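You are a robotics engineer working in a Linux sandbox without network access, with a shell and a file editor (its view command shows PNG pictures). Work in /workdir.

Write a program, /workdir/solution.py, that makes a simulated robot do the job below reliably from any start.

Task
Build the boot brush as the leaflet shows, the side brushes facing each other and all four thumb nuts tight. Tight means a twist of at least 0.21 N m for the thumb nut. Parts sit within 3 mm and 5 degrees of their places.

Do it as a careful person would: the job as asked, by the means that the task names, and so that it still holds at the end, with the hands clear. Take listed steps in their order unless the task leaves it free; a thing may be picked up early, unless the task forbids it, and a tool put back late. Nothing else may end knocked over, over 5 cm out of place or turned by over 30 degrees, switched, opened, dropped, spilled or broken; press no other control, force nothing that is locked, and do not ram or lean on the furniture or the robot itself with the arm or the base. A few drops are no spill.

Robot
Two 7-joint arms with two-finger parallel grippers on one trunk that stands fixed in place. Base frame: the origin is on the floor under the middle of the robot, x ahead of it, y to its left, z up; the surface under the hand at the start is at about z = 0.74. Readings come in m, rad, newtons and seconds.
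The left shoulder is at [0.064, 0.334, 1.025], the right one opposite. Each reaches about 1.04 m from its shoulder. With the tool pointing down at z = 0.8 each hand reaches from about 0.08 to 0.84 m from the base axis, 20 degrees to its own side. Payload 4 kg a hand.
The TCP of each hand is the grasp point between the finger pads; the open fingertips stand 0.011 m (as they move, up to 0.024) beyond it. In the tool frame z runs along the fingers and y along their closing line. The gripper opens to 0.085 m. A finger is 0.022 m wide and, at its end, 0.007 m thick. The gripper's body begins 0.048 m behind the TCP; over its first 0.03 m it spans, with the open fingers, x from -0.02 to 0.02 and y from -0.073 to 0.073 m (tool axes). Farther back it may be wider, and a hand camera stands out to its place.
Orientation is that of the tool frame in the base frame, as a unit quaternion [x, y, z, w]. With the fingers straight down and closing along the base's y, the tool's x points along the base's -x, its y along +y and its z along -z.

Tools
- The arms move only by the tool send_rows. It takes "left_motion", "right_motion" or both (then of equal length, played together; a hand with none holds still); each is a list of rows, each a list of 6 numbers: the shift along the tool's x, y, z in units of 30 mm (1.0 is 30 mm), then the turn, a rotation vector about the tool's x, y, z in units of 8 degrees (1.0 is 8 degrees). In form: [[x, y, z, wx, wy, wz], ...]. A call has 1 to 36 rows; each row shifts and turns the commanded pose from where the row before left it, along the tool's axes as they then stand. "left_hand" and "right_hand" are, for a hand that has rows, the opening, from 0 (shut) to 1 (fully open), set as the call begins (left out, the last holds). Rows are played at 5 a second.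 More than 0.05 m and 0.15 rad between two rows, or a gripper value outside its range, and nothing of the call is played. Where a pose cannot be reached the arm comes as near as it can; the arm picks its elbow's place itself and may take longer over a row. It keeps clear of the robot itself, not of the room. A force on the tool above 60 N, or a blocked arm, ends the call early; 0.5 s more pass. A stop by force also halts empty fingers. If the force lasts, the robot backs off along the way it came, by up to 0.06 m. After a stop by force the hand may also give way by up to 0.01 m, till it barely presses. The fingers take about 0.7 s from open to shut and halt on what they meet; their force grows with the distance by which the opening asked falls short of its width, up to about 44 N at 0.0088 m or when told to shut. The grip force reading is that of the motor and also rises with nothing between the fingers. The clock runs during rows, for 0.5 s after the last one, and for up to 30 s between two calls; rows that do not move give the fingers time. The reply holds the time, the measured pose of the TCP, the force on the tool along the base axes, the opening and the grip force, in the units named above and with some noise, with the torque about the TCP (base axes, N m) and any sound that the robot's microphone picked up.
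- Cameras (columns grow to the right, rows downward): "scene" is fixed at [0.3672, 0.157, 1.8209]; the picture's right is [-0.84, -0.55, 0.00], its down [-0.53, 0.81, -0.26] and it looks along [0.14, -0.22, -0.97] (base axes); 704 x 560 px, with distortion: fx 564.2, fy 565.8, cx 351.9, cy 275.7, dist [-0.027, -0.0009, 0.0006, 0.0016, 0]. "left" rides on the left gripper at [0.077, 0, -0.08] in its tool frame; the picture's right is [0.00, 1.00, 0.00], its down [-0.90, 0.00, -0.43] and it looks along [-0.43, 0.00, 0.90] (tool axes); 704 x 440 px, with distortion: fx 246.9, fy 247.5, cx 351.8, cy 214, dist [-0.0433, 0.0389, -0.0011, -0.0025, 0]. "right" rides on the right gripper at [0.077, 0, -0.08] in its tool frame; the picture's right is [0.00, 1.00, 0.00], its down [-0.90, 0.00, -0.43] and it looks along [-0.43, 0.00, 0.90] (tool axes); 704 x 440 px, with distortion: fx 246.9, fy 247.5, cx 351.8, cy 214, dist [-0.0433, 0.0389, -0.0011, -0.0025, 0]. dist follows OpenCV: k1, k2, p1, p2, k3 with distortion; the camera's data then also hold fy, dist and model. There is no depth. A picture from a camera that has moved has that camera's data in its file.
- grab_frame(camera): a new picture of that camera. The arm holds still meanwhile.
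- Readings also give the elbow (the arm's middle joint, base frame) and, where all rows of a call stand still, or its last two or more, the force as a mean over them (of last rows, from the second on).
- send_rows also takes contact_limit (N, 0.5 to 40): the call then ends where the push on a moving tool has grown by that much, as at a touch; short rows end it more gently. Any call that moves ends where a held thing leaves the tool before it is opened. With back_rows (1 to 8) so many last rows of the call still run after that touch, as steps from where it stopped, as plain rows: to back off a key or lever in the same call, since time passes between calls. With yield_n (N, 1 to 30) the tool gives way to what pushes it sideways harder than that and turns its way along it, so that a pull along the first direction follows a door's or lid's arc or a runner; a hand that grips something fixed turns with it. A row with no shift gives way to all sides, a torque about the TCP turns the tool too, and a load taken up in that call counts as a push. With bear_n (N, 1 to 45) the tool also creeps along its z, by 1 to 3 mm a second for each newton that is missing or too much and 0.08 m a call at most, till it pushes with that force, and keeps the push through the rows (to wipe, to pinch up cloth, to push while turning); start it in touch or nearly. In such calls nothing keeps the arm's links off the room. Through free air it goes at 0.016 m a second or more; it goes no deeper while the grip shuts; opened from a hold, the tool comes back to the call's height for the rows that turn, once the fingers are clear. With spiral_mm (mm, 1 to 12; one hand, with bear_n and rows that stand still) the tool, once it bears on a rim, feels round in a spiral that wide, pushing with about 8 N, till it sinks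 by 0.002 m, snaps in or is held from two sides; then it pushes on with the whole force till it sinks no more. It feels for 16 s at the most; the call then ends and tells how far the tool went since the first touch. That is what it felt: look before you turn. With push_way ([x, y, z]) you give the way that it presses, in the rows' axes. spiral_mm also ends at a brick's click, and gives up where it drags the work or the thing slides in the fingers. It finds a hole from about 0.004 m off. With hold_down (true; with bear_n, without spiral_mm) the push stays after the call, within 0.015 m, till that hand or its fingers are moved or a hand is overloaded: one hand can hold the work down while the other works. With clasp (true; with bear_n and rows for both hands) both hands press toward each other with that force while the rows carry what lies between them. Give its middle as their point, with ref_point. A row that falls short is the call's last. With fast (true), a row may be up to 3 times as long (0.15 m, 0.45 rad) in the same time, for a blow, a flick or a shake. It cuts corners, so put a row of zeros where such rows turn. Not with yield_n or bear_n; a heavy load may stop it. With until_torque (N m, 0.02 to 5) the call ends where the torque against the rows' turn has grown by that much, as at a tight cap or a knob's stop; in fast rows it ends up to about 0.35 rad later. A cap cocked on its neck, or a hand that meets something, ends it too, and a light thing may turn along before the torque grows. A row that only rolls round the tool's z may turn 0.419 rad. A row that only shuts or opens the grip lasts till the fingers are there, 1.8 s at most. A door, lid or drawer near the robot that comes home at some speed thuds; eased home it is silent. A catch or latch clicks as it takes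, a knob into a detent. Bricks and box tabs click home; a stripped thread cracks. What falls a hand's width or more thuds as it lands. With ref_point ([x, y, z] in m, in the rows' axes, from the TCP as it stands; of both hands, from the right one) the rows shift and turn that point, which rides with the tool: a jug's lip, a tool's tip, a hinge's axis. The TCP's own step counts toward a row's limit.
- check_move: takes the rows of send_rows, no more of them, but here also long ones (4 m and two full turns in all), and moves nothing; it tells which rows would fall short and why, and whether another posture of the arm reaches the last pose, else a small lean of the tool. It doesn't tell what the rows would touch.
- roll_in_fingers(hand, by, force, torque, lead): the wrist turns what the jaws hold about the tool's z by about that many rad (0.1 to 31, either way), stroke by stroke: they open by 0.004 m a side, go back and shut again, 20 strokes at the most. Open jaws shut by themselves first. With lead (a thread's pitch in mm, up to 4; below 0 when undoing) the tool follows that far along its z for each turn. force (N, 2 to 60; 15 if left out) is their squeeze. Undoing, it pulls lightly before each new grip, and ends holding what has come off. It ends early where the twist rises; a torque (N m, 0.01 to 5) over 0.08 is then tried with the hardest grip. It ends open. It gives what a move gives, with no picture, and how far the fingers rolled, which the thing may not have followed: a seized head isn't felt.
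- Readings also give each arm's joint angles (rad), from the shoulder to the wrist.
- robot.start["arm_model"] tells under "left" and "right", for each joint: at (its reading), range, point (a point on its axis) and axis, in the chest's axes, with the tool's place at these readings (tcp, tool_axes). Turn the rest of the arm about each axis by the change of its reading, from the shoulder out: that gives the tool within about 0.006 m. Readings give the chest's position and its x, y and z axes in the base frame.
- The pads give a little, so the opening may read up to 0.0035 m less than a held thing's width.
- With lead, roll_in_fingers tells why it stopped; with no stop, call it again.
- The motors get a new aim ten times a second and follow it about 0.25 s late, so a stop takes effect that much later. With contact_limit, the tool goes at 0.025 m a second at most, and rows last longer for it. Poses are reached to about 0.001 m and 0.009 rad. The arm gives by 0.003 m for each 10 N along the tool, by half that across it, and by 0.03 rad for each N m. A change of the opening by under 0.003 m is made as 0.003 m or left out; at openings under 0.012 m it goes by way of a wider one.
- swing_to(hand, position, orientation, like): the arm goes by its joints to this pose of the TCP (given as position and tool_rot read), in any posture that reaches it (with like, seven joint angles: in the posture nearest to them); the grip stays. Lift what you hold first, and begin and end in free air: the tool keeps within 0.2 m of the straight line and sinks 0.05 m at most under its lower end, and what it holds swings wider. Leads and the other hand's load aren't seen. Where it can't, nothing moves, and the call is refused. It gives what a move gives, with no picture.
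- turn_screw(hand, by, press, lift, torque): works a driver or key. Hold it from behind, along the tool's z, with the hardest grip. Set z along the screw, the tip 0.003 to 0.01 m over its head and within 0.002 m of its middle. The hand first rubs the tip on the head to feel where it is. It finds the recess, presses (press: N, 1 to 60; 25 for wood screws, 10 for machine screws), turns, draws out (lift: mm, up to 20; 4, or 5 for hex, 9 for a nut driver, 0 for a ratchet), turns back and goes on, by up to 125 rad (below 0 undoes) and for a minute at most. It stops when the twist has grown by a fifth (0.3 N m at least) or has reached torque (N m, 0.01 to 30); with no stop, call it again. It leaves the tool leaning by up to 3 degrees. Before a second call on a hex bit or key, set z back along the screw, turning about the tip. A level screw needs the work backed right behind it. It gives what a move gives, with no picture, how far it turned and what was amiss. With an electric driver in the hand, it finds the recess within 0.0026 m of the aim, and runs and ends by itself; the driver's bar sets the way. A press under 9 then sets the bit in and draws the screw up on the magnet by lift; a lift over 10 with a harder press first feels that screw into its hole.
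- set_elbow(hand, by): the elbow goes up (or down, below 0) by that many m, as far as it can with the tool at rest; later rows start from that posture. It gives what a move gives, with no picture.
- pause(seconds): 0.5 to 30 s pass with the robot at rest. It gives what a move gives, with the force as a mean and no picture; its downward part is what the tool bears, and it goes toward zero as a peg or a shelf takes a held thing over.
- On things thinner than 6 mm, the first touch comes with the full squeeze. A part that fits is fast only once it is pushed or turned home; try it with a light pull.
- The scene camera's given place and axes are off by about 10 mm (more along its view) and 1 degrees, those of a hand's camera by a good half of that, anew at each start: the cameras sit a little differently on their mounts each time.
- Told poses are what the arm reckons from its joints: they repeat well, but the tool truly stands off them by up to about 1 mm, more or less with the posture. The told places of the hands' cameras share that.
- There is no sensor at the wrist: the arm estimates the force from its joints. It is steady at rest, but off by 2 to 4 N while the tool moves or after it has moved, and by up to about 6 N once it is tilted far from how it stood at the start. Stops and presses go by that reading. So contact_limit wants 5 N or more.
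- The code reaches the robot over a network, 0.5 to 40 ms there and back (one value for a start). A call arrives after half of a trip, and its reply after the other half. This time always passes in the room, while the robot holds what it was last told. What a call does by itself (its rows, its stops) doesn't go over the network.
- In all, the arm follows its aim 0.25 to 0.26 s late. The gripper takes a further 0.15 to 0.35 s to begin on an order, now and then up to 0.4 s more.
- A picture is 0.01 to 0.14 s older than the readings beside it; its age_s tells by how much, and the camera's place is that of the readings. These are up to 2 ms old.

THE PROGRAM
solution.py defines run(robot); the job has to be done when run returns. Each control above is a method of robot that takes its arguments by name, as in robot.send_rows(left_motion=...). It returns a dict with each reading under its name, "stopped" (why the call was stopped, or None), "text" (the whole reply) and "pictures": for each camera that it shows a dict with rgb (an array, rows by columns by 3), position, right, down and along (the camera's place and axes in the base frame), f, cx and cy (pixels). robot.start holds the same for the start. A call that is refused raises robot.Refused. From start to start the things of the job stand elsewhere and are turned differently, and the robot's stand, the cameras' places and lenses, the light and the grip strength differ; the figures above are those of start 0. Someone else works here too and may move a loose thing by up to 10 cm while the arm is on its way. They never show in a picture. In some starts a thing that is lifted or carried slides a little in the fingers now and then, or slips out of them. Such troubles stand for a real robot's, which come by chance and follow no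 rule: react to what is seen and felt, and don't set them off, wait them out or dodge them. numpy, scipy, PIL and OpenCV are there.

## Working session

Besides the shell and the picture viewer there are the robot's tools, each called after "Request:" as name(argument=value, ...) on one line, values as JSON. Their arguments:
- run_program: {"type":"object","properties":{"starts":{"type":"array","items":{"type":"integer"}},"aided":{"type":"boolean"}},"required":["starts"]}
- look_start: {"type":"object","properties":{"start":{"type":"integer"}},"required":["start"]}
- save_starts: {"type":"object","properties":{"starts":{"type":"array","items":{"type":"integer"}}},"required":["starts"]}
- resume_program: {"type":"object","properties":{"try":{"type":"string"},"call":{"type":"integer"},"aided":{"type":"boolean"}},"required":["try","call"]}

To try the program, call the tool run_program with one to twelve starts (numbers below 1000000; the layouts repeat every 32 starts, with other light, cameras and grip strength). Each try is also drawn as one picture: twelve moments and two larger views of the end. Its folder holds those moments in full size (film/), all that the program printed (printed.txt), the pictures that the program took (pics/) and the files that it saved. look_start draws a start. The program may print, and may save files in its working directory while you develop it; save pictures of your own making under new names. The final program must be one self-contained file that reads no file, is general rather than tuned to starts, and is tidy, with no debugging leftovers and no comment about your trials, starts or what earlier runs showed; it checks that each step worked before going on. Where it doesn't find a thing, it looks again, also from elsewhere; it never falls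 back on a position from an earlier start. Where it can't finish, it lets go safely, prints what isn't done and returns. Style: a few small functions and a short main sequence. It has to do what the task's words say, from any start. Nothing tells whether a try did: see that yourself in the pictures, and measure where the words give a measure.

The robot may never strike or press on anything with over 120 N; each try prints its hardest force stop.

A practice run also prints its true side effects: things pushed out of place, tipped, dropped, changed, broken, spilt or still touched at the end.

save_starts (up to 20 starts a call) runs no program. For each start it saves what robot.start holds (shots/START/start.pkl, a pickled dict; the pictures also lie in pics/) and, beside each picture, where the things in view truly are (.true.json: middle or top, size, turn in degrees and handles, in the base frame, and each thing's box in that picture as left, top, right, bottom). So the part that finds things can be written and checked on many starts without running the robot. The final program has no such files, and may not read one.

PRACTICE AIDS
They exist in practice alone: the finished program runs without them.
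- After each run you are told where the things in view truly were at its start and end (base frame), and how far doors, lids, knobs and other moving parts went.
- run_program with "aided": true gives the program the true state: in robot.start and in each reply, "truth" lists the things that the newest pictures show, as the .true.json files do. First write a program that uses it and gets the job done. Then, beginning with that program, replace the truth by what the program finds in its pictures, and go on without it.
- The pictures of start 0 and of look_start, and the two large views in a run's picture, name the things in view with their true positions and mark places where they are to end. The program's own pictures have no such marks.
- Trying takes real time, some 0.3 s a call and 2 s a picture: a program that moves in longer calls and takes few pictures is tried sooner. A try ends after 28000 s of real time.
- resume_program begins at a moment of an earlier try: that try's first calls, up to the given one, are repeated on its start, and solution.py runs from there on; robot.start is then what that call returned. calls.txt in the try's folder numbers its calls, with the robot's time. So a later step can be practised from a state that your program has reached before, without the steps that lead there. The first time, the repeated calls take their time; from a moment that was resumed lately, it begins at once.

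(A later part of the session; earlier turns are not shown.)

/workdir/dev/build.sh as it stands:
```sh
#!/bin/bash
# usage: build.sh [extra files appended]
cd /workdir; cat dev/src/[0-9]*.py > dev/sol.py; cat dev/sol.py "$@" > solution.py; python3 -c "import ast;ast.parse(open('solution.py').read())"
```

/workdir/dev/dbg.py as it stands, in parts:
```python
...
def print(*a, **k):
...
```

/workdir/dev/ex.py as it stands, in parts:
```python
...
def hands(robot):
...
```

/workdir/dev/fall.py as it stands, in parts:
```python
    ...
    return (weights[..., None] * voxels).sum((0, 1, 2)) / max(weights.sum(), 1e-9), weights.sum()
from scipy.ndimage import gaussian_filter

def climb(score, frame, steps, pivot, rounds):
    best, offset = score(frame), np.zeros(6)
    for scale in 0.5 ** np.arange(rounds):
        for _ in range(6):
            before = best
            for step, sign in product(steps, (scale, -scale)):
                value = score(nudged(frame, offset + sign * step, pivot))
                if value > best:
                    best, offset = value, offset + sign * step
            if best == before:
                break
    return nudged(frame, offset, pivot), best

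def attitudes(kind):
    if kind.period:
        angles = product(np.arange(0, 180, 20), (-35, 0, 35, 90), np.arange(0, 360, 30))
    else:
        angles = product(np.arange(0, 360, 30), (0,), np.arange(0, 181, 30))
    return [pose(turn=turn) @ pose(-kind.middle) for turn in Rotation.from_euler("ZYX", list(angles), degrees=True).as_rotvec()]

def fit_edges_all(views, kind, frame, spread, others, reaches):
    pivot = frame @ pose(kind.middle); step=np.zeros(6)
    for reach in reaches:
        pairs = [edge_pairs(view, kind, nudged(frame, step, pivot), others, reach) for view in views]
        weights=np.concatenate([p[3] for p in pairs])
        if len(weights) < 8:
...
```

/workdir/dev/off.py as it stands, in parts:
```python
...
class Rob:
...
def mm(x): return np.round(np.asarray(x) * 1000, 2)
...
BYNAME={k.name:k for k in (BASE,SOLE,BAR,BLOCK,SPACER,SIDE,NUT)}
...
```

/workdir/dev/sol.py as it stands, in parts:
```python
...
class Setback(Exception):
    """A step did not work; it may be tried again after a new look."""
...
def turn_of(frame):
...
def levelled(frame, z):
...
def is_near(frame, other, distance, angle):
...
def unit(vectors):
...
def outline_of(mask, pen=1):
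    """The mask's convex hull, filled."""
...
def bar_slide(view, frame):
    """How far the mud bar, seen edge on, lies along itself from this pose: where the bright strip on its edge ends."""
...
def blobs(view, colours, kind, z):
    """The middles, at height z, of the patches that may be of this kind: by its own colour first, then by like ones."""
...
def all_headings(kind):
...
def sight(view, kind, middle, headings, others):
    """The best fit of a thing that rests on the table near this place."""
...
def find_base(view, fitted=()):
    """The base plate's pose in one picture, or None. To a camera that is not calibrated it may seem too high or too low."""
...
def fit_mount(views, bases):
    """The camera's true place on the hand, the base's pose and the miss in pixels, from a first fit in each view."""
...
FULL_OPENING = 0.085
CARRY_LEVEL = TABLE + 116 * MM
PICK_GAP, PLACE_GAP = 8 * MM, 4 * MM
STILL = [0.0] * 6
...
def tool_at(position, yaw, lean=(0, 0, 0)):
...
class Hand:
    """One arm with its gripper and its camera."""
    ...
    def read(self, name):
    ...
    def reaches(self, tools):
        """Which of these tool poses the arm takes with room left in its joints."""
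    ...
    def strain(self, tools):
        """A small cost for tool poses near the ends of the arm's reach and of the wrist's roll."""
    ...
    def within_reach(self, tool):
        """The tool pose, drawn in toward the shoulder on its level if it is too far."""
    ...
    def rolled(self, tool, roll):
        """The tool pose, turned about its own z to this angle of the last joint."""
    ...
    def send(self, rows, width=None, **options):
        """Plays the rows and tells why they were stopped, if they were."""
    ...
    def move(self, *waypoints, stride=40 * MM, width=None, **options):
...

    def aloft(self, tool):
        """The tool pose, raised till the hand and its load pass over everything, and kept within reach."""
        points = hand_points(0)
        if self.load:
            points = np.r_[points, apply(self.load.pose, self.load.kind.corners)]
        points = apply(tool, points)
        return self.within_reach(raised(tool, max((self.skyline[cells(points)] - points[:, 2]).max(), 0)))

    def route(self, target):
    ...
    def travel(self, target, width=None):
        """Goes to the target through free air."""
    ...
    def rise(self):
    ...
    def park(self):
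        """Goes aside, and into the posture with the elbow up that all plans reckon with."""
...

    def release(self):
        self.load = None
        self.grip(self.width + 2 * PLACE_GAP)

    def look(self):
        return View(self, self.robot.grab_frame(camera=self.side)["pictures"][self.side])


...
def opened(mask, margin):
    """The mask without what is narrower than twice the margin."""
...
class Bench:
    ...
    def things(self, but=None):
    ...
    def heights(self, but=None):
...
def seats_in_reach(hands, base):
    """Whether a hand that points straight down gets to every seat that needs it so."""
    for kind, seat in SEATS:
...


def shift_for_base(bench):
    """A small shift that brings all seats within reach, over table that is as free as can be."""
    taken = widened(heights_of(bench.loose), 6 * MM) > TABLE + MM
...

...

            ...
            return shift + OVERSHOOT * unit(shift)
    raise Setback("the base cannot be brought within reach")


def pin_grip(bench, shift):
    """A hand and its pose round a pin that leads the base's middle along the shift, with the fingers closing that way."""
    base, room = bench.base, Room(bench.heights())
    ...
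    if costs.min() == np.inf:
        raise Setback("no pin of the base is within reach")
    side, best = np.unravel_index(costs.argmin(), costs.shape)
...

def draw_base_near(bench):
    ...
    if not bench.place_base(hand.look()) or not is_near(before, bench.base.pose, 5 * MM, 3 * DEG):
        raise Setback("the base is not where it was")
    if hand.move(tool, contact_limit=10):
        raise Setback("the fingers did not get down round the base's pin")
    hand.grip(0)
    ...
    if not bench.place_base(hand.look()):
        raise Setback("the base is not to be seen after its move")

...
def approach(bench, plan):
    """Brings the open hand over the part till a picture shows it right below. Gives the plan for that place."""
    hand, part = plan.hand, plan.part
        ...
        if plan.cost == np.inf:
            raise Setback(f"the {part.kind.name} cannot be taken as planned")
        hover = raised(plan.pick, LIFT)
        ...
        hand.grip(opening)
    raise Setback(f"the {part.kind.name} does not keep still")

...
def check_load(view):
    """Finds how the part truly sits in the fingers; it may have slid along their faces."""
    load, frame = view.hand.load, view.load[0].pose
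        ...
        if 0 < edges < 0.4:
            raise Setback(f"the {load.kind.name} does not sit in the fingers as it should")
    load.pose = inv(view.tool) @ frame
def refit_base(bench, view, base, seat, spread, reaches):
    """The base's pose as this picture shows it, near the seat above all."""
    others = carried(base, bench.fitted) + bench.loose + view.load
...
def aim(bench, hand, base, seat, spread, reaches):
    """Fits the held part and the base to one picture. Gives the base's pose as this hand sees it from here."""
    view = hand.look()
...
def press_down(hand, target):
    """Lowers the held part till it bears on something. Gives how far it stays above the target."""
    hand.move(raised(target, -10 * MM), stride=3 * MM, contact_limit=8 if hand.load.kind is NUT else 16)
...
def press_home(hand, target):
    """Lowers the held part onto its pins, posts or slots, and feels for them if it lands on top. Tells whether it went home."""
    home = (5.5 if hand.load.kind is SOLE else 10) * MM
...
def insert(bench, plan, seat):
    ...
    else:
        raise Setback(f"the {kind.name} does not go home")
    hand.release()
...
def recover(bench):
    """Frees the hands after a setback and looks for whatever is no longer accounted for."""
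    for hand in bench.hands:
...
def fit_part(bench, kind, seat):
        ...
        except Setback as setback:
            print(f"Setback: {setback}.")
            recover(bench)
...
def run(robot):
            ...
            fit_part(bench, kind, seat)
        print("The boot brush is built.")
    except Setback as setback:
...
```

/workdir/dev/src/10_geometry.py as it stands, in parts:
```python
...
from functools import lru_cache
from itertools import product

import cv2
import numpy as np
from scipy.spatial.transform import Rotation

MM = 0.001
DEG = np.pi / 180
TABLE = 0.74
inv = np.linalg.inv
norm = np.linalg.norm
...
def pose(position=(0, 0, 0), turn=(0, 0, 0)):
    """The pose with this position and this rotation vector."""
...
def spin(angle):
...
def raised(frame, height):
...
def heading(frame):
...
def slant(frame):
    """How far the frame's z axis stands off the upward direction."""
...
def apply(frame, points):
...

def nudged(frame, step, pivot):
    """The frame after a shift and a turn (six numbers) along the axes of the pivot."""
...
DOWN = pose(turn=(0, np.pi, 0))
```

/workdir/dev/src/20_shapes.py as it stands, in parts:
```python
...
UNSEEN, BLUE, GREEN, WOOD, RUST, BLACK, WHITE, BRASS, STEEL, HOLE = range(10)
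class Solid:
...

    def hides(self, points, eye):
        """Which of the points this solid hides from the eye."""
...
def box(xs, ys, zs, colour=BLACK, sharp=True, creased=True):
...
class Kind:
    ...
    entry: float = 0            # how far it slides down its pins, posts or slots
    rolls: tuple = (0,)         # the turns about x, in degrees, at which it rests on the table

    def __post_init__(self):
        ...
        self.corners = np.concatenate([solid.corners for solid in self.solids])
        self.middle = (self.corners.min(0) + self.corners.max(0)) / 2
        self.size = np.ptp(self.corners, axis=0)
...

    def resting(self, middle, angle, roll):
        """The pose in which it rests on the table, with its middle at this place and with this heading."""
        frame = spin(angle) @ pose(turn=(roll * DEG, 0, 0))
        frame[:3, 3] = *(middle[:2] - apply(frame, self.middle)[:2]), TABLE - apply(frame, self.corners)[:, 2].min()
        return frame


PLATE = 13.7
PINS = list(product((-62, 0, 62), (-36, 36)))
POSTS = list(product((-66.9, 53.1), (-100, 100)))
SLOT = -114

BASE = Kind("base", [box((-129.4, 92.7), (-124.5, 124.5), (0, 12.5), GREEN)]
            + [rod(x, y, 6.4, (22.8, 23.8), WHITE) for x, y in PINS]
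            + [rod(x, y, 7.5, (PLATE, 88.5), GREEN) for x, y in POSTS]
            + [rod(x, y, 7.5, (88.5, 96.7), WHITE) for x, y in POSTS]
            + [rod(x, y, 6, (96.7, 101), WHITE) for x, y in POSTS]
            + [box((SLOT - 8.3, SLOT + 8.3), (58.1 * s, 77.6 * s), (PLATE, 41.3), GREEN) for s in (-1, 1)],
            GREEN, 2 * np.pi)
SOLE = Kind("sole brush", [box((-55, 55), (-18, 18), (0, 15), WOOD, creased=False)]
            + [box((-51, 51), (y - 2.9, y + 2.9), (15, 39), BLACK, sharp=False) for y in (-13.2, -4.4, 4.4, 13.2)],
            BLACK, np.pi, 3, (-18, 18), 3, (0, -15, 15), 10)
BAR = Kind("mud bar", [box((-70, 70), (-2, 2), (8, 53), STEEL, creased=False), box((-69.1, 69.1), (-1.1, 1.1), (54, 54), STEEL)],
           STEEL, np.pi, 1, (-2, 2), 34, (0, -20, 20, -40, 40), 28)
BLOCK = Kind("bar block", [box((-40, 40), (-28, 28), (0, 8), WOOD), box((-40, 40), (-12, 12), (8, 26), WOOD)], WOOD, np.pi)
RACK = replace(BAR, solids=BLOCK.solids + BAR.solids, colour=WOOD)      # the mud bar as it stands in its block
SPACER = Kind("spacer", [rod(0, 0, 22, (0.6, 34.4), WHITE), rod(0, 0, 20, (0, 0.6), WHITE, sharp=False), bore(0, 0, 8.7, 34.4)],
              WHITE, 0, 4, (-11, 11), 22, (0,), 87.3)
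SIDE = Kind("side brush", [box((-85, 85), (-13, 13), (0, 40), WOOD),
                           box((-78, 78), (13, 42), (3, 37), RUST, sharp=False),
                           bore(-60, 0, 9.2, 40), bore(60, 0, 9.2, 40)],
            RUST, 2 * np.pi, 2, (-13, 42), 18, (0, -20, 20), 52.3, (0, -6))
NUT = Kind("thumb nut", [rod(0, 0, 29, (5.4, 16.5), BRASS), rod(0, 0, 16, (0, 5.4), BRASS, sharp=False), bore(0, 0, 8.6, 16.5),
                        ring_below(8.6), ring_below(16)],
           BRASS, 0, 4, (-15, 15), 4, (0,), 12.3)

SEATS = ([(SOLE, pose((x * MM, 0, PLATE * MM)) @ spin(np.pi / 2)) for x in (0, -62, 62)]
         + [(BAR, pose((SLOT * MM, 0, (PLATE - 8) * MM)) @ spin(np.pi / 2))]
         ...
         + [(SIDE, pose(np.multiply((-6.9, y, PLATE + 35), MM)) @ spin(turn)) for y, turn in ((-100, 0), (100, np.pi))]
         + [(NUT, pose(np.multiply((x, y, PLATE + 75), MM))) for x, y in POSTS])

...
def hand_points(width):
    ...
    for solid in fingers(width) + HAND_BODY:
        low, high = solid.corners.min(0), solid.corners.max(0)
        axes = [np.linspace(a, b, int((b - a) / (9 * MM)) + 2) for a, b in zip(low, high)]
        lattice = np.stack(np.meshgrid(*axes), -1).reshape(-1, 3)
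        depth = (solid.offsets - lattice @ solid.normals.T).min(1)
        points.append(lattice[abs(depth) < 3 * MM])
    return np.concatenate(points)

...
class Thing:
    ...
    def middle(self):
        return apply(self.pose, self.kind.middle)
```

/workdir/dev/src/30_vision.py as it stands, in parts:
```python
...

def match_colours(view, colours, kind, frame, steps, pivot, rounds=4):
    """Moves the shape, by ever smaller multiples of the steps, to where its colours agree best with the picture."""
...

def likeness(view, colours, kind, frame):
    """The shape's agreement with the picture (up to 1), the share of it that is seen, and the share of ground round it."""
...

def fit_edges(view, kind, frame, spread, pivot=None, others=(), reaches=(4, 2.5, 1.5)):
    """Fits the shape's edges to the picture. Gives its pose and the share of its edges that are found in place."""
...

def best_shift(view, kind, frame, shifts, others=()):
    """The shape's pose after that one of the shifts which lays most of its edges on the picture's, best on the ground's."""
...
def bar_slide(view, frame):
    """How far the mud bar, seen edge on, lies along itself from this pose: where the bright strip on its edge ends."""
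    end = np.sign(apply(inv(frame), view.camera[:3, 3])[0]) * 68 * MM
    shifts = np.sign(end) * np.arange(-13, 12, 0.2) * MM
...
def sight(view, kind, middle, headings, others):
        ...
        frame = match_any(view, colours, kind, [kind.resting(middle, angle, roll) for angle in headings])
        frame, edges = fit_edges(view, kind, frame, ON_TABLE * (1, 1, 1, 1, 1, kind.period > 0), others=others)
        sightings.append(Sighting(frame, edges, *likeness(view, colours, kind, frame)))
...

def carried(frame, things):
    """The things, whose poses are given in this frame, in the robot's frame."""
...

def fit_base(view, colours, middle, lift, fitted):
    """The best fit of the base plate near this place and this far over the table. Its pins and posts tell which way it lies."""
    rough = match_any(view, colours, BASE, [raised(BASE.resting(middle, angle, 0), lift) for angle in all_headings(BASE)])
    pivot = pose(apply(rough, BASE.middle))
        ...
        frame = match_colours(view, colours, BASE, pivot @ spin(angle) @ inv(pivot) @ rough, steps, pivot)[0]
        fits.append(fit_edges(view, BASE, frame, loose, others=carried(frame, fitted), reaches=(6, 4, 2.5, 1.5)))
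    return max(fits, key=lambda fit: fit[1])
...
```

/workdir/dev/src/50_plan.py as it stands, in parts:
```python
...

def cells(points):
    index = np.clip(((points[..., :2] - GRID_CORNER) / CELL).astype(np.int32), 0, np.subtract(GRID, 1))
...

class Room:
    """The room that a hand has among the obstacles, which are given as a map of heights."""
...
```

View /tmp/a.png

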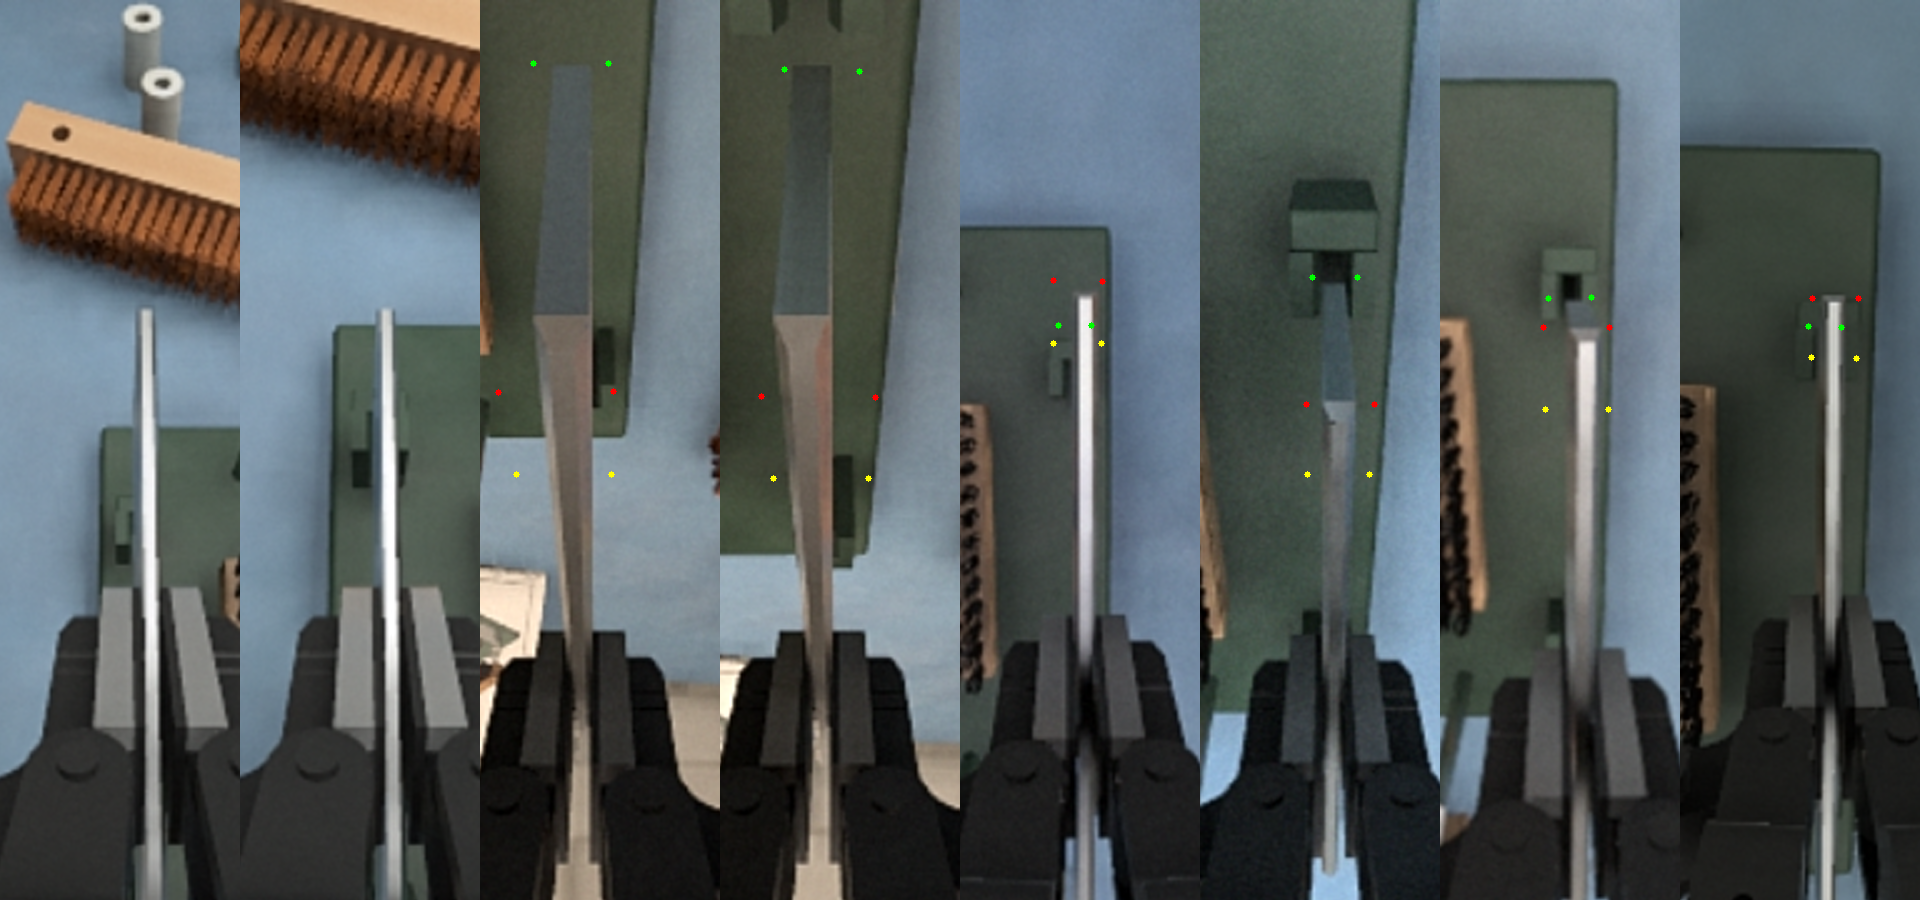

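```bash
cd /workdir; rm -rf dev/src_v1; cp -r dev/src dev/src_v1; python3 - <<'EOF'
import re
def sub(path, old, new, count=1):
    s=open(path).read()
    assert s.count(old)>=1, (path, old)
    open(path,'w').write(s.replace(old,new) if count==0 else s.replace(old,new,count))

# ---------------- geometry
g='dev/src/10_geometry.py'
sub(g,"from itertools import product\n","from itertools import islice, product\n")
sub(g,"from scipy.spatial.transform","from scipy.ndimage import gaussian_filter\nfrom scipy.spatial.transform")
sub(g,'''def nudged(frame, step, pivot):''','''def lattice(low, high, pitch):
    """Points all through a box."""
    return np.array(list(product(*(np.linspace(a, b, int((b - a) / pitch) + 2) for a, b in zip(low, high)))))


def nudged(frame, step, pivot):''')

# ---------------- shapes
s='dev/src/20_shapes.py'
sub(s,'''    def hides(self, points, eye):''','''    def gaps(self, points):
        """How far each point lies outside this solid, at least."""
        return (points @ self.normals.T - self.offsets).max(1)

    def hides(self, points, eye):''')
sub(s,'''    rolls: tuple = (0,)         # the turns about x, in degrees, at which it rests on the table
''','''    bites: tuple = ()           # pieces (axis, xs, ys, zs) that may be squeezed along that axis to pick it up anyhow
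    rolls: tuple = (0,)         # the turns about x, in degrees, at which it stands on the table
''')
sub(s,'''        self.middle = (self.corners.min(0)''','''        self.skin = np.r_[self.corners, self.edges[:, :3]]
        self.middle = (self.corners.min(0)''')
sub(s,'''    def resting(self, middle, angle, roll):
        """The pose in which it rests''','''    def resting(self, middle, angle, roll=0):
        """The pose in which it stands''')
sub(s,'''        return frame


PLATE''','''        return frame

    def alike(self, frame):
        """The poses that cannot be told from this one."""
        return np.array([frame @ spin(angle) for angle in np.arange(0, 2 * np.pi - 0.01, self.period or 15 * DEG)])

    def coincides(self, frame, other, distance, angle):
        """Whether it lies much the same in both poses."""
        offset = inv(frame) @ other
        twist = abs((heading(offset) + self.period / 2) % self.period - self.period / 2) if self.period else 0
        return norm(apply(offset, self.middle) - self.middle) < distance and max(slant(offset), twist) < angle


PLATE''')
sub(s,"SLOT = -114\n","SLOT = -114\nTHREAD = 7.5     # a nut that is set on its post has this far to go\n")
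sub(s,"BLACK, np.pi, 3, (-18, 18), 3, (0, -15, 15), 10)","BLACK, np.pi, 3, (-18, 18), 3, (0, -15, 15), 10,\n            ((1, (-53, 53), (-18, 18), (0, 15)), (2, (-50, 50), (-16, 16), (0, 39))))")
sub(s,"(0, -20, 20, -40, 40), 28)","(0, -20, 20, -40, 40), 28,\n           ((1, (-70, 70), (-2, 2), (8, 54)), (2, (-70, 70), (-2, 2), (8, 54))))")
sub(s,"RACK = replace(BAR, solids=BLOCK.solids + BAR.solids, colour=WOOD)      # the mud bar as it stands in its block",
      "# The mud bar as it stands in its block.\nRACK = replace(BAR, solids=BLOCK.solids + BAR.solids, colour=WOOD, bites=((1, (-70, 70), (-2, 2), (33, 54)),))")
sub(s,"22, (0,), 87.3)","22, (0,), 87.3,\n              ((1, (-4, 4), (-11, 11), (0, 35)), (2, (-7, 7), (-7, 7), (0, 35))))")
sub(s,"52.3, (0, -6))","52.3,\n            ((1, (-78, 78), (-13, 42), (3, 37)), (2, (-85, 85), (-13, 13), (0, 40))), (0, -6))")
sub(s,"4, (0,), 12.3)","4, (0,), 4.8,\n           ((1, (-4, 4), (-15, 15), (5.4, 16.5)), (2, (-5.5, 5.5), (-5.5, 5.5), (0, 16.5))))")
sub(s,"(x, y, PLATE + 75), MM","(x, y, PLATE + 75 + THREAD), MM")
sub(s,'''        low, high = solid.corners.min(0), solid.corners.max(0)
        axes = [np.linspace(a, b, int((b - a) / (9 * MM)) + 2) for a, b in zip(low, high)]
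        lattice = np.stack(np.meshgrid(*axes), -1).reshape(-1, 3)
        depth = (solid.offsets - lattice @ solid.normals.T).min(1)
        points.append(lattice[abs(depth) < 3 * MM])
''','''        inner = lattice(solid.corners.min(0), solid.corners.max(0), 9 * MM)
        points.append(inner[abs(solid.gaps(inner)) < 3 * MM])
''')
sub(s,'''        return apply(self.pose, self.kind.middle)
''','''        return apply(self.pose, self.kind.middle)

    @property
    def foot(self):
        """How far its lowest point is over the table."""
        return apply(self.pose, self.kind.corners)[:, 2].min() - TABLE

    @property
    def upright(self):
        return slant(self.pose) < 7 * DEG and abs(self.foot) < MM


def carried(frame, things):
    """The things, whose poses are given in this frame, in the robot's frame."""
    return [Thing(thing.kind, frame @ thing.pose) for thing in things]
''')

# ---------------- vision
v='dev/src/30_vision.py'
t=open(v).read()
a=t.index("def match_colours("); b=t.index("def likeness(")
t=t[:a]+'''def climb(score, frame, steps, pivot, rounds):
    """Moves the frame, by ever smaller multiples of the steps, to where the score is highest. Gives both."""
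    best, offset = score(frame), np.zeros(6)
    for scale in 0.5 ** np.arange(rounds):
        for _ in range(6):
            before = best
            for step, sign in product(steps, (scale, -scale)):
                value = score(nudged(frame, offset + sign * step, pivot))
                if value > best:
                    best, offset = value, offset + sign * step
            if best == before:
                break
    return nudged(frame, offset, pivot), best


def match_colours(view, colours, kind, frame, steps, pivot, rounds=4):
    """Moves the shape to where its colours agree best with the picture."""
    def score(trial):
        drawing, window = view.draw(kind.solids, trial)
        return AGREEMENT[drawing, colours[window]].sum() * norm(apply(trial, kind.middle) - view.camera[:3, 3]) ** 1.5

    return climb(score, frame, steps, pivot, rounds)


'''+t[b:]
a=t.index("def fit_edges("); b=t.index("def best_shift(")
t=t[:a]+'''def edge_misses(views, pairs, frame):
    """By how many pixels the shape's edges, in this pose, miss those that were found."""
    return np.concatenate([((view.project(apply(frame, points)) - found) * normals).sum(1)
                           for view, (points, found, normals, _) in zip(views, pairs)])


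def fit_edges(views, kind, frame, spread, pivot=None, others=(), reaches=(4, 2.5, 1.5)):
    """Fits the shape's edges to the pictures. Gives its pose and the share of its edges that are found in place."""
    pivot = pose(frame[:3, 3]) if pivot is None else pivot
    step = np.zeros(6)

    def misses(trial):
        return edge_misses(views, pairs, nudged(frame, trial, pivot))

    for reach in reaches:
        pairs = [edge_pairs(view, kind, nudged(frame, step, pivot), others, reach) for view in views]
        weights = np.concatenate([pair[3] for pair in pairs])
        if len(weights) < 8:
            return frame, 0.0
        step = solve(misses, weights, step, spread, 0.6 * reach)
    return nudged(frame, step, pivot), np.mean((abs(misses(step)) < 0.8) & (weights > 0.2))


'''+t[b:]
t=t.replace("fit_edges(view, kind, frame, ON_TABLE","fit_edges([view], kind, frame, ON_TABLE").replace("fit_edges(view, BASE, frame, loose","fit_edges([view], BASE, frame, loose")
t=t.replace("end = np.sign(apply(inv(frame), view.camera[:3, 3])[0]) * 68 * MM","end = np.sign(view.tool[:3, 0] @ frame[:3, 0]) * 68 * MM")
a=t.index("def carried("); b=t.index("def fit_base(")
t=t[:a]+t[b:]
t=t.replace("BASE.resting(middle, angle, 0)","BASE.resting(middle, angle)")
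open(v,'w').write(t)

# ---------------- maps
p='dev/src/50_plan.py'
t=open(p).read()
a=t.index("def cells("); b=t.index("class Room:")
open('dev/src/25_maps.py','w').write('''
# ---------------------------------------------------------------- maps of the table

CELL = 2 * MM
GRID = (700, 900)
GRID_CORNER = np.array([0, -0.9])


'''+t[a:b])
EOF
cat > dev/src/35_strays.py <<'EOF'

# ---------------------------------------------------------------- parts that have fallen

TUMBLE = np.diag([6 * MM] * 3 + [12 * DEG] * 3)
ASKEW = np.array([2 * MM] * 3 + [4 * DEG] * 3)


class Trace:
    """What a picture shows on the table beyond the things that are known."""

    def __init__(self, view, things, table):
        pixels = np.stack(np.meshgrid(*(np.arange(1.5, size, 4) for size in view.colours.shape[::-1])), -1)
        on_table = table[cells(view.on_level(pixels.reshape(-1, 2), TABLE))].reshape(pixels.shape[:2])
        self.view, self.colours = view, cv2.medianBlur(view.without(), 3) * on_table.repeat(4, 0).repeat(4, 1)
        expected = np.full_like(self.colours, BLUE)
        for thing in sorted(things, key=lambda thing: (thing.kind is not BASE, thing.middle[2])):
            drawing, window = view.draw(thing.kind.solids, thing.pose)
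            expected[window] = np.where(drawing > 0, drawing, expected[window])
        self.rival = np.max([np.where(cv2.dilate(np.uint8(expected == colour), np.ones((5, 5))), AGREEMENT[colour, self.colours], -1)
                             for colour in np.unique(expected)], axis=0).astype(np.float32)
        self.least = np.where(np.isin(expected, (BLUE, GREEN)), -2, -0.3).astype(np.float32)

    def gains(self, drawing, window=...):
        """By how much the drawn colours explain each pixel better than the known things do."""
        return np.maximum(AGREEMENT[drawing, self.colours[window]] - self.rival[window], self.least[window]) * (drawing > 0)

    def gain(self, kind, frame):
        """The same for a whole shape, as an area. The faces of a standing mud bar only mirror the table, so they are left out."""
        solids = kind.solids[1:] if kind is BAR and abs(frame[2, 1]) < 0.35 else kind.solids
        scale = norm(apply(frame, kind.middle) - self.view.camera[:3, 3]) / self.view.focal[0]
        return self.gains(*self.view.draw(solids, frame)).sum() * scale ** 2


def likely_places(traces, kind):
    """Points over the table where the pictures agree on something unknown with this kind's colours, the likeliest first."""
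    axes = np.arange(0.3, 1.05, 6 * MM), np.arange(-0.8, 0.8, 6 * MM), TABLE + np.arange(6, 112, 8) * MM
    points = np.stack(np.meshgrid(*axes, indexing="ij"), -1)
    votes = np.zeros(points.shape[:3])
    for trace in traces:
        signs = np.max([trace.gains(colour) for colour in {solid.colour for solid in kind.solids} - {HOLE, UNSEEN}], axis=0)
        pixels = trace.view.project(points.reshape(-1, 3)).astype(np.float32).reshape(len(points), -1, 2)
        votes += cv2.remap(cv2.morphologyEx(signs, cv2.MORPH_OPEN, np.ones((3, 3))), pixels, None, cv2.INTER_LINEAR).reshape(votes.shape)
    votes = np.maximum(votes - 2.5, 0) ** 2
    while votes.any():
        peak = points[np.unravel_index(gaussian_filter(votes, 1.5).argmax(), votes.shape)]
        weights = votes * (norm(points - peak, axis=-1) < 0.8 * norm(kind.size))
        yield (weights[..., None] * points).sum((0, 1, 2)) / weights.sum()
        votes -= weights


def attitudes(kind):
    """The shape, with its middle at the origin, turned all the ways in which it may have come to lie."""
    if kind.period:
        angles = [*product(range(0, 180, 20), (-35, 0, 35, 90), range(0, 360, 30)), *product(range(0, 180, 4), [0], [0])]
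    else:
        angles = [*product(range(0, 360, 30), [0], range(0, 181, 30))]
    return [pose(turn=turn) @ pose(-kind.middle) for turn in Rotation.from_euler("ZYX", angles, degrees=True).as_rotvec()]


def distinct(kind, frames, count):
    """The first so many of the poses that are turned unlike each other."""
    picked = []
    for frame in frames:
        if len(picked) < count and not any(kind.coincides(frame, other, 1, 28 * DEG) for other in picked):
            picked.append(frame)
    return picked


def tidied(kind, frame):
    """The pose with the right side up if both sides are alike, and laid flush if it all but lies flat on the table."""
    if frame[2, 2] < 0 and kind in (BAR, SPACER, SIDE):
        frame = frame @ pose(kind.middle) @ DOWN @ pose(-kind.middle)
    if not kind.period:
        frame = frame @ spin(np.arctan2(frame[2, 1], frame[2, 0]))
    steepest = frame[:3, abs(frame[2, :3]).argmax()]
    tilt = np.cross(steepest * np.sign(steepest[2]), (0, 0, 1))
    flush = nudged(frame, np.r_[0, 0, 0, tilt], pose(apply(frame, kind.middle)))
    foot = Thing(kind, flush).foot
    return raised(flush, -foot) if norm(tilt) < 8 * DEG and foot < 3.5 * MM else frame


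def rough_fits(traces, kind, place, others):
    """A few unlike poses near this place in which the shape explains the pictures, borne by the table or by the other things."""
    ceiling = widened(heights_of(others), 4 * MM)
    floor = -widened(-ceiling, 10 * MM)
    steps = TUMBLE[:6 if kind.period else 5]

    def settled(frame):
        if frame[2, 2] < 0 and kind in (BAR, SPACER, SIDE):
            frame = frame @ pose(kind.middle) @ DOWN @ pose(-kind.middle)
        points = apply(frame, kind.skin)
        return raised(frame, np.clip(0, *((heights[cells(points)] - points[:, 2]).max() for heights in (floor, ceiling))))

    def score(frame):
        frame = settled(frame)
        return sum(trace.gain(kind, frame) for trace in traces)

    frames = [settled(pose(place) @ frame) for frame in attitudes(kind)]
    for count, scale, rounds in ((10, 1, 2), (4, 0.5, 3)):
        frames = [settled(climb(score, frame, scale * steps, frame @ pose(kind.middle), rounds)[0])
                  for frame in distinct(kind, sorted(frames, key=score, reverse=True), count)]
    return frames


def locate(traces, kind, hints, others):
    """The pose of a part that may lie anyhow, or None. The hints are poses that are worth trying as well."""
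    views, spread = [trace.view for trace in traces], ASKEW * (1, 1, 1, 1, 1, kind.period > 0)
    places = likely_places(traces, kind)
    for _ in range(3):
        frames = hints + [frame for place in islice(places, 1) for frame in rough_fits(traces, kind, place, others)]
        fits = [fit_edges(views, kind, frame, spread, frame @ pose(kind.middle), others, (3, 2, 1.5)) for frame in frames]
        fits = [(frame, edges, sum(trace.gain(kind, frame) for trace in traces)) for frame, edges in fits]
        most = max([gain for _, _, gain in fits] + [MM ** 2])
        fits = [(edges + gain / most, frame) for frame, edges, gain in fits if edges > 0.55 and gain > 0.5 * most]
        if fits:
            return tidied(kind, max(fits, key=lambda fit: fit[0])[1])
    return None
EOF
sed -n 1,20p dev/src/25_maps.py; tail -5 dev/src/20_shapes.py; cat dev/t44.py; cat dev/t28.py
```

```text
# ---------------------------------------------------------------- maps of the table

CELL = 2 * MM
GRID = (700, 900)
GRID_CORNER = np.array([0, -0.9])


def cells(points):
    index = np.clip(((points[..., :2] - GRID_CORNER) / CELL).astype(np.int32), 0, np.subtract(GRID, 1))
    return index[..., 0], index[..., 1]


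def heights_of(things):
    """A map of how high these things stand."""
    heights = np.full(GRID, TABLE, np.float32)
    shapes = [apply(thing.pose, solid.corners) for thing in things for solid in thing.kind.solids]
    for corners in sorted(shapes, key=lambda corners: corners[:, 2].max()):
        cv2.fillConvexPoly(heights, cv2.convexHull(np.stack(cells(corners)[::-1], 1).astype(np.int32)), corners[:, 2].max())
    return heights
def carried(frame, things):
    """The things, whose poses are given in this frame, in the robot's frame."""
    return [Thing(thing.kind, frame @ thing.pose) for thing in things]


from off import *
import glob
cases=[]
for d in sorted(glob.glob('/workdir/runs/02[23]_*')):
    L=pickle.load(open(d+'/views.pkl','rb'))
    groups={}
    for e in L:
        if 'fall' in e: groups.setdefault(e['fall']['n'],[]).append(e)
    prev=None
    for n,es in groups.items():
        f=es[0]['fall']
        cases.append(dict(name=d[-3:]+'_'+str(n),es=es,fall=f))
        name={'spacer':'post spacer'}.get(f['kind'],f['kind'])
        known=[apply(p,BYNAME[k].middle) for k,p in f['loose']]+[apply(f['base']@p,BYNAME[k].middle) for k,p in f['fitted']]
        ts={}
        for e in es:
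            for t in e['truth']:
                if t['name'] in KINDS and t['name'] not in('boot brush base','bar block') and all(norm(np.array(t['centre'])-k)>.008 for k in known): ts[tuple(t['centre'])]=t
        cases[-1]['strays']=list(ts.values())
        print(cases[-1]['name'],f['kind'],mm(f['pose'][:3,3]).round(),len(es),[(t['name'][:6],t['centre'],t['tilt']) for t in ts.values() if t['name']==name])
pickle.dump(cases,open('/tmp/falls.pkl','wb'))
from off import *
from multiprocessing import Pool
def bench_at(s):
    b=Bench(Rob(start(s%32))); base,loose,b.table,b.foreign=pickle.load(open(f'/tmp/B{s}.pkl','rb'))
    b.base=Thing(BASE,base); b.loose=[Thing(RACK if n=='mud bar' else BYNAME[n],p) for n,p in loose]; return b
def one(s):
    b=bench_at(s); out=f'{s%32} {s}:'
    if not seats_in_reach(b.hands,b.base.pose):
        sh=shift_for_base(b); out+=f' drag{mm(sh)}'; b.base.pose=pose(sh)@b.base.pose
    for kind,seat in SEATS:
        for k in range(3):
            t0=time.time()
            try: p=choose_plan(b,kind,seat)
            except Setback as e: out+=f' FAIL({e})'; break
            out+=f" {kind.name[:2]}{p.hand.side[0]}{np.degrees(slant(p.grip@DOWN)):.0f}"+('' if p.seating else '*')+(f'({time.time()-t0:.0f}s)' if time.time()-t0>3 else '')
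            b.loose.remove(p.part)
            if kind is BAR: b.loose.append(Thing(BLOCK,p.part.pose))
            if p.seating: b.fitted.append(Thing(kind,seat)); break
            b.loose.append(Thing(kind,p.goal))
    return out
if __name__=='__main__':
    for r in Pool(2).imap(one,sorted((int(d[6:-4]) for d in glob.glob('/tmp/B*.pkl')),key=lambda s:s%32)): print(r,flush=True)
```

```bash
cd /workdir; cat > dev/src/50_plan.py <<'EOF'
# ---------------------------------------------------------------- planning

LEANS = np.array([-55, -45, -35, -25, -15, 0, 15, 25, 35, 45, 55]) * DEG
SLEWS = np.array([0, -8, 8, -16, 16]) * DEG
LIFT = 50 * MM
BACK = pose((0, 0, -100 * MM))


class Room:
    """The room that a hand has among the obstacles, which are given as a map of heights."""

    def __init__(self, heights):
        self.maps = [widened(heights, margin * MM) for margin in (2, 6, 12)]

    def tightness(self, tools, points):
        """For each tool pose: 0 with ample room, more the closer the points come to something, infinite if they touch."""
        if len(tools) > 200:
            return np.concatenate([self.tightness(half, points) for half in np.array_split(tools, 2)])
        placed = points @ tools[:, :3, :3].transpose(0, 2, 1) + tools[:, None, :3, 3]
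        index = cells(placed)
        touch, close, near = ((placed[..., 2] < heights[index] + 1.5 * MM).any(1) for heights in self.maps)
        return np.where(touch, np.inf, 0.5 * close + 0.15 * near)


@lru_cache
def seating_grips(kind):
    """The tool's poses, in a part's frame, in which the hand may hold it to fit it, and what each costs."""
    own = widened(heights_of([Thing(kind, pose((0.5, 0, TABLE)))]), 0)
    grips, costs = [], []
    for offset, lean, flip in product(kind.grip_offsets, LEANS[abs(LEANS) <= kind.most_lean * DEG], (0, np.pi)):
        height = kind.tip_height * MM + 7 * MM * np.cos(lean) + 11 * MM * abs(np.sin(lean))
        grip = tool_at((offset * MM, np.mean(kind.sides) * MM, height), flip, (0, lean, 0))
        grip = grip @ pose((0, 0, 7 * MM - fingertip(kind.width)))
        points = apply(pose((0.5, 0, TABLE)) @ grip, hand_points(kind.width + 2 * PICK_GAP))
        if (points[:, 2] > own[cells(points)] + MM).all():
            grips.append(grip)
            costs.append(lean ** 2 + 0.3 * abs(lean) + 0.01 * abs(offset))
    return np.array(grips), np.array(costs)


def pads_on(axis, low, high):
    """Poses of the tool's axes, with their origin 7 mm short of the fingertips, all over a piece that is squeezed along this axis."""
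    across, middle = 3 - axis, (low + high) / 2
    for angle, station in product(np.arange(32) * np.pi / 16, np.linspace(low[0] - 3 * MM, high[0] + 3 * MM, 7)):
        frame = pose(turn=((axis - 1) * np.pi / 2, 0, 0)) @ pose(turn=(0, angle, 0))
        flush = (high - middle)[across] - abs(frame[across, [0, 2]]) @ (11 * MM, 7 * MM)
        for aside in [0] + [side * (flush - inset * MM) for side, inset in product((-1, 1), (-4, 0, 3, 9))]:
            yield pose((station, *middle[1:]) + aside * np.eye(3)[across]) @ frame


@lru_cache
def rough_grips(kind, bite):
    """All fair grips on one piece of a part: the tool's poses, their costs, which of them can stand it upright, and the width."""
    axis, (low, high) = bite[0], np.transpose(bite[1:]) * MM
    width = high[axis] - low[axis]
    face = lattice(*(np.where(np.arange(3) == axis, (low + high) / 2, end) for end in (low, high)), 2 * MM)
    ample = np.prod(np.minimum(np.delete(21 * MM / (high - low), axis), 1))
    grips, costs = [], []
    for pad in pads_on(axis, low, high):
        x, _, z = apply(inv(pad), face).T
        overlap = np.mean((abs(x) < 11 * MM) & (-23 * MM < z) & (z < 7.1 * MM)) / ample
        x, _, z = apply(inv(pad), kind.skin).T
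        if overlap > 0.45 and (z > np.where(abs(x) < 24 * MM, -30 * MM, -50 * MM)).all():
            grips += [pad @ spin(flip) @ pose((0, 0, 7 * MM - fingertip(width))) for flip in (0, np.pi)]
            costs += [2 * max(1 - overlap, 0) + 8 * norm(kind.middle - pad[:3, 3])] * 2
    grips = np.array(grips)
    lowest = (grips[:, 2, :3] @ hand_points(width).T).min(1) + grips[:, 2, 3]
    standing = (axis == 1) & (grips[:, 2, 2] < -0.55) & (lowest > kind.corners[:, 2].min() + 2.5 * MM)
    return grips, costs + np.where(standing, np.arccos(np.clip(-grips[:, 2, 2], -1, 1)) ** 2, 2), standing, width


def partner_grips(kind, grip, width):
    """The grips by which the other hand may take a part over from this grip and stand it upright, the best first."""
    grips, costs, standing, _ = rough_grips(kind, kind.bites[0])
    solids = fingers(width) + fingers(width + 2 * PICK_GAP) + HAND_BODY
    points = np.r_[hand_points(kind.width), hand_points(kind.width + 2 * PICK_GAP)]
    for k, turn in product(np.flatnonzero(standing)[costs[standing].argsort()], [0] if kind.period else [0, np.pi / 2]):
        other = spin(turn) @ grips[k]
        placed = apply(inv(grip) @ other, points)
        if all(solid.gaps(placed).min() > 3.5 * MM for solid in solids):
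            yield other


def best_tools(hand, tools, points, room, rise, extra=0):
    """From each row of tool poses: the one that suits this hand best, and what it costs."""
    turning = 3 - (tools[..., :3, :3] * hand.pose[:3, :3]).sum((-1, -2))
    costs = np.where(hand.reaches(tools) & hand.reaches(raised(tools, rise)), hand.strain(tools) + extra + 0.02 * turning, np.inf)
    costs[costs < np.inf] += room.tightness(tools[costs < np.inf], points)
    return tools[np.arange(len(tools)), costs.argmin(1)], costs.min(1)


@dataclass
class Plan:
    hand: Hand
    part: Thing
    grip: np.ndarray            # the tool in the part's frame
    pick: np.ndarray            # the tool as it takes the part
    width: float
    gap: float                  # between each open finger and the part
    cost: float
    goal: np.ndarray = None     # the part on its seat; None if it is only to be stood on the table

    @property
    def hover(self):
        """The tool before it goes down round the part, which it does along the pads' faces."""
        closing = self.pick[:3, 1]
        return pose(LIFT * unit((0, 0, 1) - closing[2] * closing)) @ self.pick


def cheapest(plans):
    return min((plan for plan in plans if plan and plan.cost < np.inf), key=lambda plan: plan.cost, default=None)


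def plan_seating(hand, part, room, goal):
    """The best way for this hand to take an upright part straight to the goal. The closing fingers may turn the part a little."""
    kind, (grips, costs) = part.kind, seating_grips(part.kind)
    slews = SLEWS if kind.period else SLEWS[:1]
    tips = grips @ pose((0, 0, fingertip(kind.width) - 7 * MM))
    slewed = np.array([[nudged(grip, (0, 0, 0, 0, 0, slew), pose(tip[:3, 3])) for slew in slews] for tip, grip in zip(tips, grips)])
    frames = kind.alike(part.pose)
    picks, taking = best_tools(hand, (frames[None, :, None] @ slewed[:, None]).reshape(len(grips), -1, 4, 4),
                               hand_points(kind.width + 2 * PICK_GAP), room, LIFT, np.tile(6 * abs(slews), len(frames)))
    places, placing = best_tools(hand, kind.alike(goal)[None] @ grips[:, None], hand_points(kind.width + 2 * PLACE_GAP), room,
                                 (kind.entry + 11) * MM)
    return cheapest(Plan(hand, part, grip, pick, kind.width, PICK_GAP, cost, place @ inv(grip))
                    for grip, pick, place, cost in zip(grips, picks, places, costs + taking + placing))


def plan_righting(hand, part, room):
    """The best way for this hand to take a part, however it lies, so as to stand it on the table, if need be by a hand-over."""
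    options = []
    for bite, gap in product(part.kind.bites, (PICK_GAP, PLACE_GAP)):
        grips, costs, standing, width = rough_grips(part.kind, bite)
        tools = part.kind.alike(part.pose)[None] @ grips[:, None]
        lean, tilt = np.arccos(np.clip(-tools[..., 2, 2], -1, 1)), abs(tools[..., 2, 1])
        extra = np.where((lean < 58 * DEG) & (tilt < 0.75), lean ** 2 + 3 * tilt + 1.5 * (gap < PICK_GAP), np.inf)
        points = np.r_[hand_points(width + 2 * gap), hand_points(width) - (0, 0, 2 * MM)]
        picks, taking = best_tools(hand, tools, points[points[:, 2] > -130 * MM], room, LIFT, extra)
        options += [(Plan(hand, part, grip, pick, width, gap, cost), stands)
                    for grip, pick, cost, stands in zip(grips, picks, costs + taking, standing) if cost < np.inf]
    for plan, stands in sorted(options, key=lambda option: option[0].cost)[:150]:
        if room.tightness(np.array([plan.pick, plan.hover]), hand_points(plan.width + 2 * plan.gap)).max() < np.inf:
            if stands or next(partner_grips(part.kind, plan.grip, plan.width), None) is not None:
                return plan
    return None


def plan_meeting(giver, taker):
    """The held part's pose in the air and the taker's grip on it, such that each hand comes from its own side."""
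    kind, grip, options = giver.load.kind, inv(giver.load.pose), []
    for rank, other in enumerate(islice(partner_grips(kind, grip, giver.width), 30)):
        across = Rotation.align_vectors([(0, -giver.sign, 0)], [unit(grip[:3, 2] - other[:3, 2])])[0].as_rotvec()
        frames = np.array([pose((x, 0, 0.92), (0, angle, 0)) @ pose(turn=across) @ pose(-kind.middle)
                           for x, angle in product((0.5, 0.6), np.arange(24) * np.pi / 12)])
        costs = 0.02 * rank
        for hand, tools in ((giver, frames @ grip), (taker, frames @ other)):
            costs = costs + np.where(hand.reaches(tools) & hand.reaches(tools @ BACK), hand.strain(tools) + tools[:, 2, 2], np.inf)
        options.append((costs.min(), frames[costs.argmin()], other))
    cost, frame, other = min(options, key=lambda option: option[0], default=(np.inf, None, None))
    if cost == np.inf:
        raise Setback(f"the hands cannot meet to turn the {kind.name} over")
    return raised(frame, max(giver.headroom(frame @ grip), taker.headroom(frame @ other))), other


EOF
python3 - <<'EOF'
def sub(path, old, new, count=1):
    s=open(path).read()
    assert s.count(old)>=1, (path, old)
    open(path,'w').write(s.replace(old,new) if count==0 else s.replace(old,new,count))
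s='/workdir/dev/src/20_shapes.py'
sub(s,"    rolls: tuple = (0,) ","    most_lean: float = 55       # of the tool, in degrees, as it fits the part\n    rolls: tuple = (0,) ")
sub(s,"(2, (-70, 70), (-2, 2), (8, 54))))","(2, (-70, 70), (-2, 2), (8, 54))), most_lean=16)")
sub(s,"(0, 40))), (0, -6))","(0, 40))), rolls=(0, -6))")
sub(s,"(-5.5, 5.5), (0, 16.5))))","(-5.5, 5.5), (0, 16.5))), most_lean=0)")
sub(s,"most_lean: float = 55 ","most_lean: float = 56 ")
a='/workdir/dev/src/40_arm.py'
sub(a,'''    def aloft(self, tool):
        """The tool pose, raised till the hand and its load pass over everything, and kept within reach."""
        points = hand_points(0)
        if self.load:
            points = np.r_[points, apply(self.load.pose, self.load.kind.corners)]
        points = apply(tool, points)
        return self.within_reach(raised(tool, max((self.skyline[cells(points)] - points[:, 2]).max(), 0)))
''','''    def headroom(self, tool):
        """How far the tool has to rise from this pose for the hand and its load to pass over everything."""
        points = hand_points(self.width if self.load else 0)
        if self.load:
            points = np.r_[points, apply(self.load.pose, self.load.kind.corners)]
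        points = apply(tool, points)
        return max((self.skyline[cells(points)] - points[:, 2]).max(), 0)

    def aloft(self, tool):
        return self.within_reach(raised(tool, self.headroom(tool)))
''')
sub(a,'''    def release(self):
        self.load = None
        self.grip(self.width + 2 * PLACE_GAP)
''','''    def seize(self, part, width, gap):
        """Shuts the fingers on the part, whose pose is given in the tool's frame, or opens them again if it is not there."""
        self.grip(0)
        if abs(self.width - width) < 2.5 * MM:
            self.load = part
        else:
            self.grip(max(width, self.width) + 2 * gap)

    def release(self, gap=PLACE_GAP):
        self.load = None
        self.grip(self.width + 2 * gap)
''')
sub(a,'''    def look(self):''','''    def look(self):''')
EOF
cat > dev/src/60_bench.py <<'EOF'
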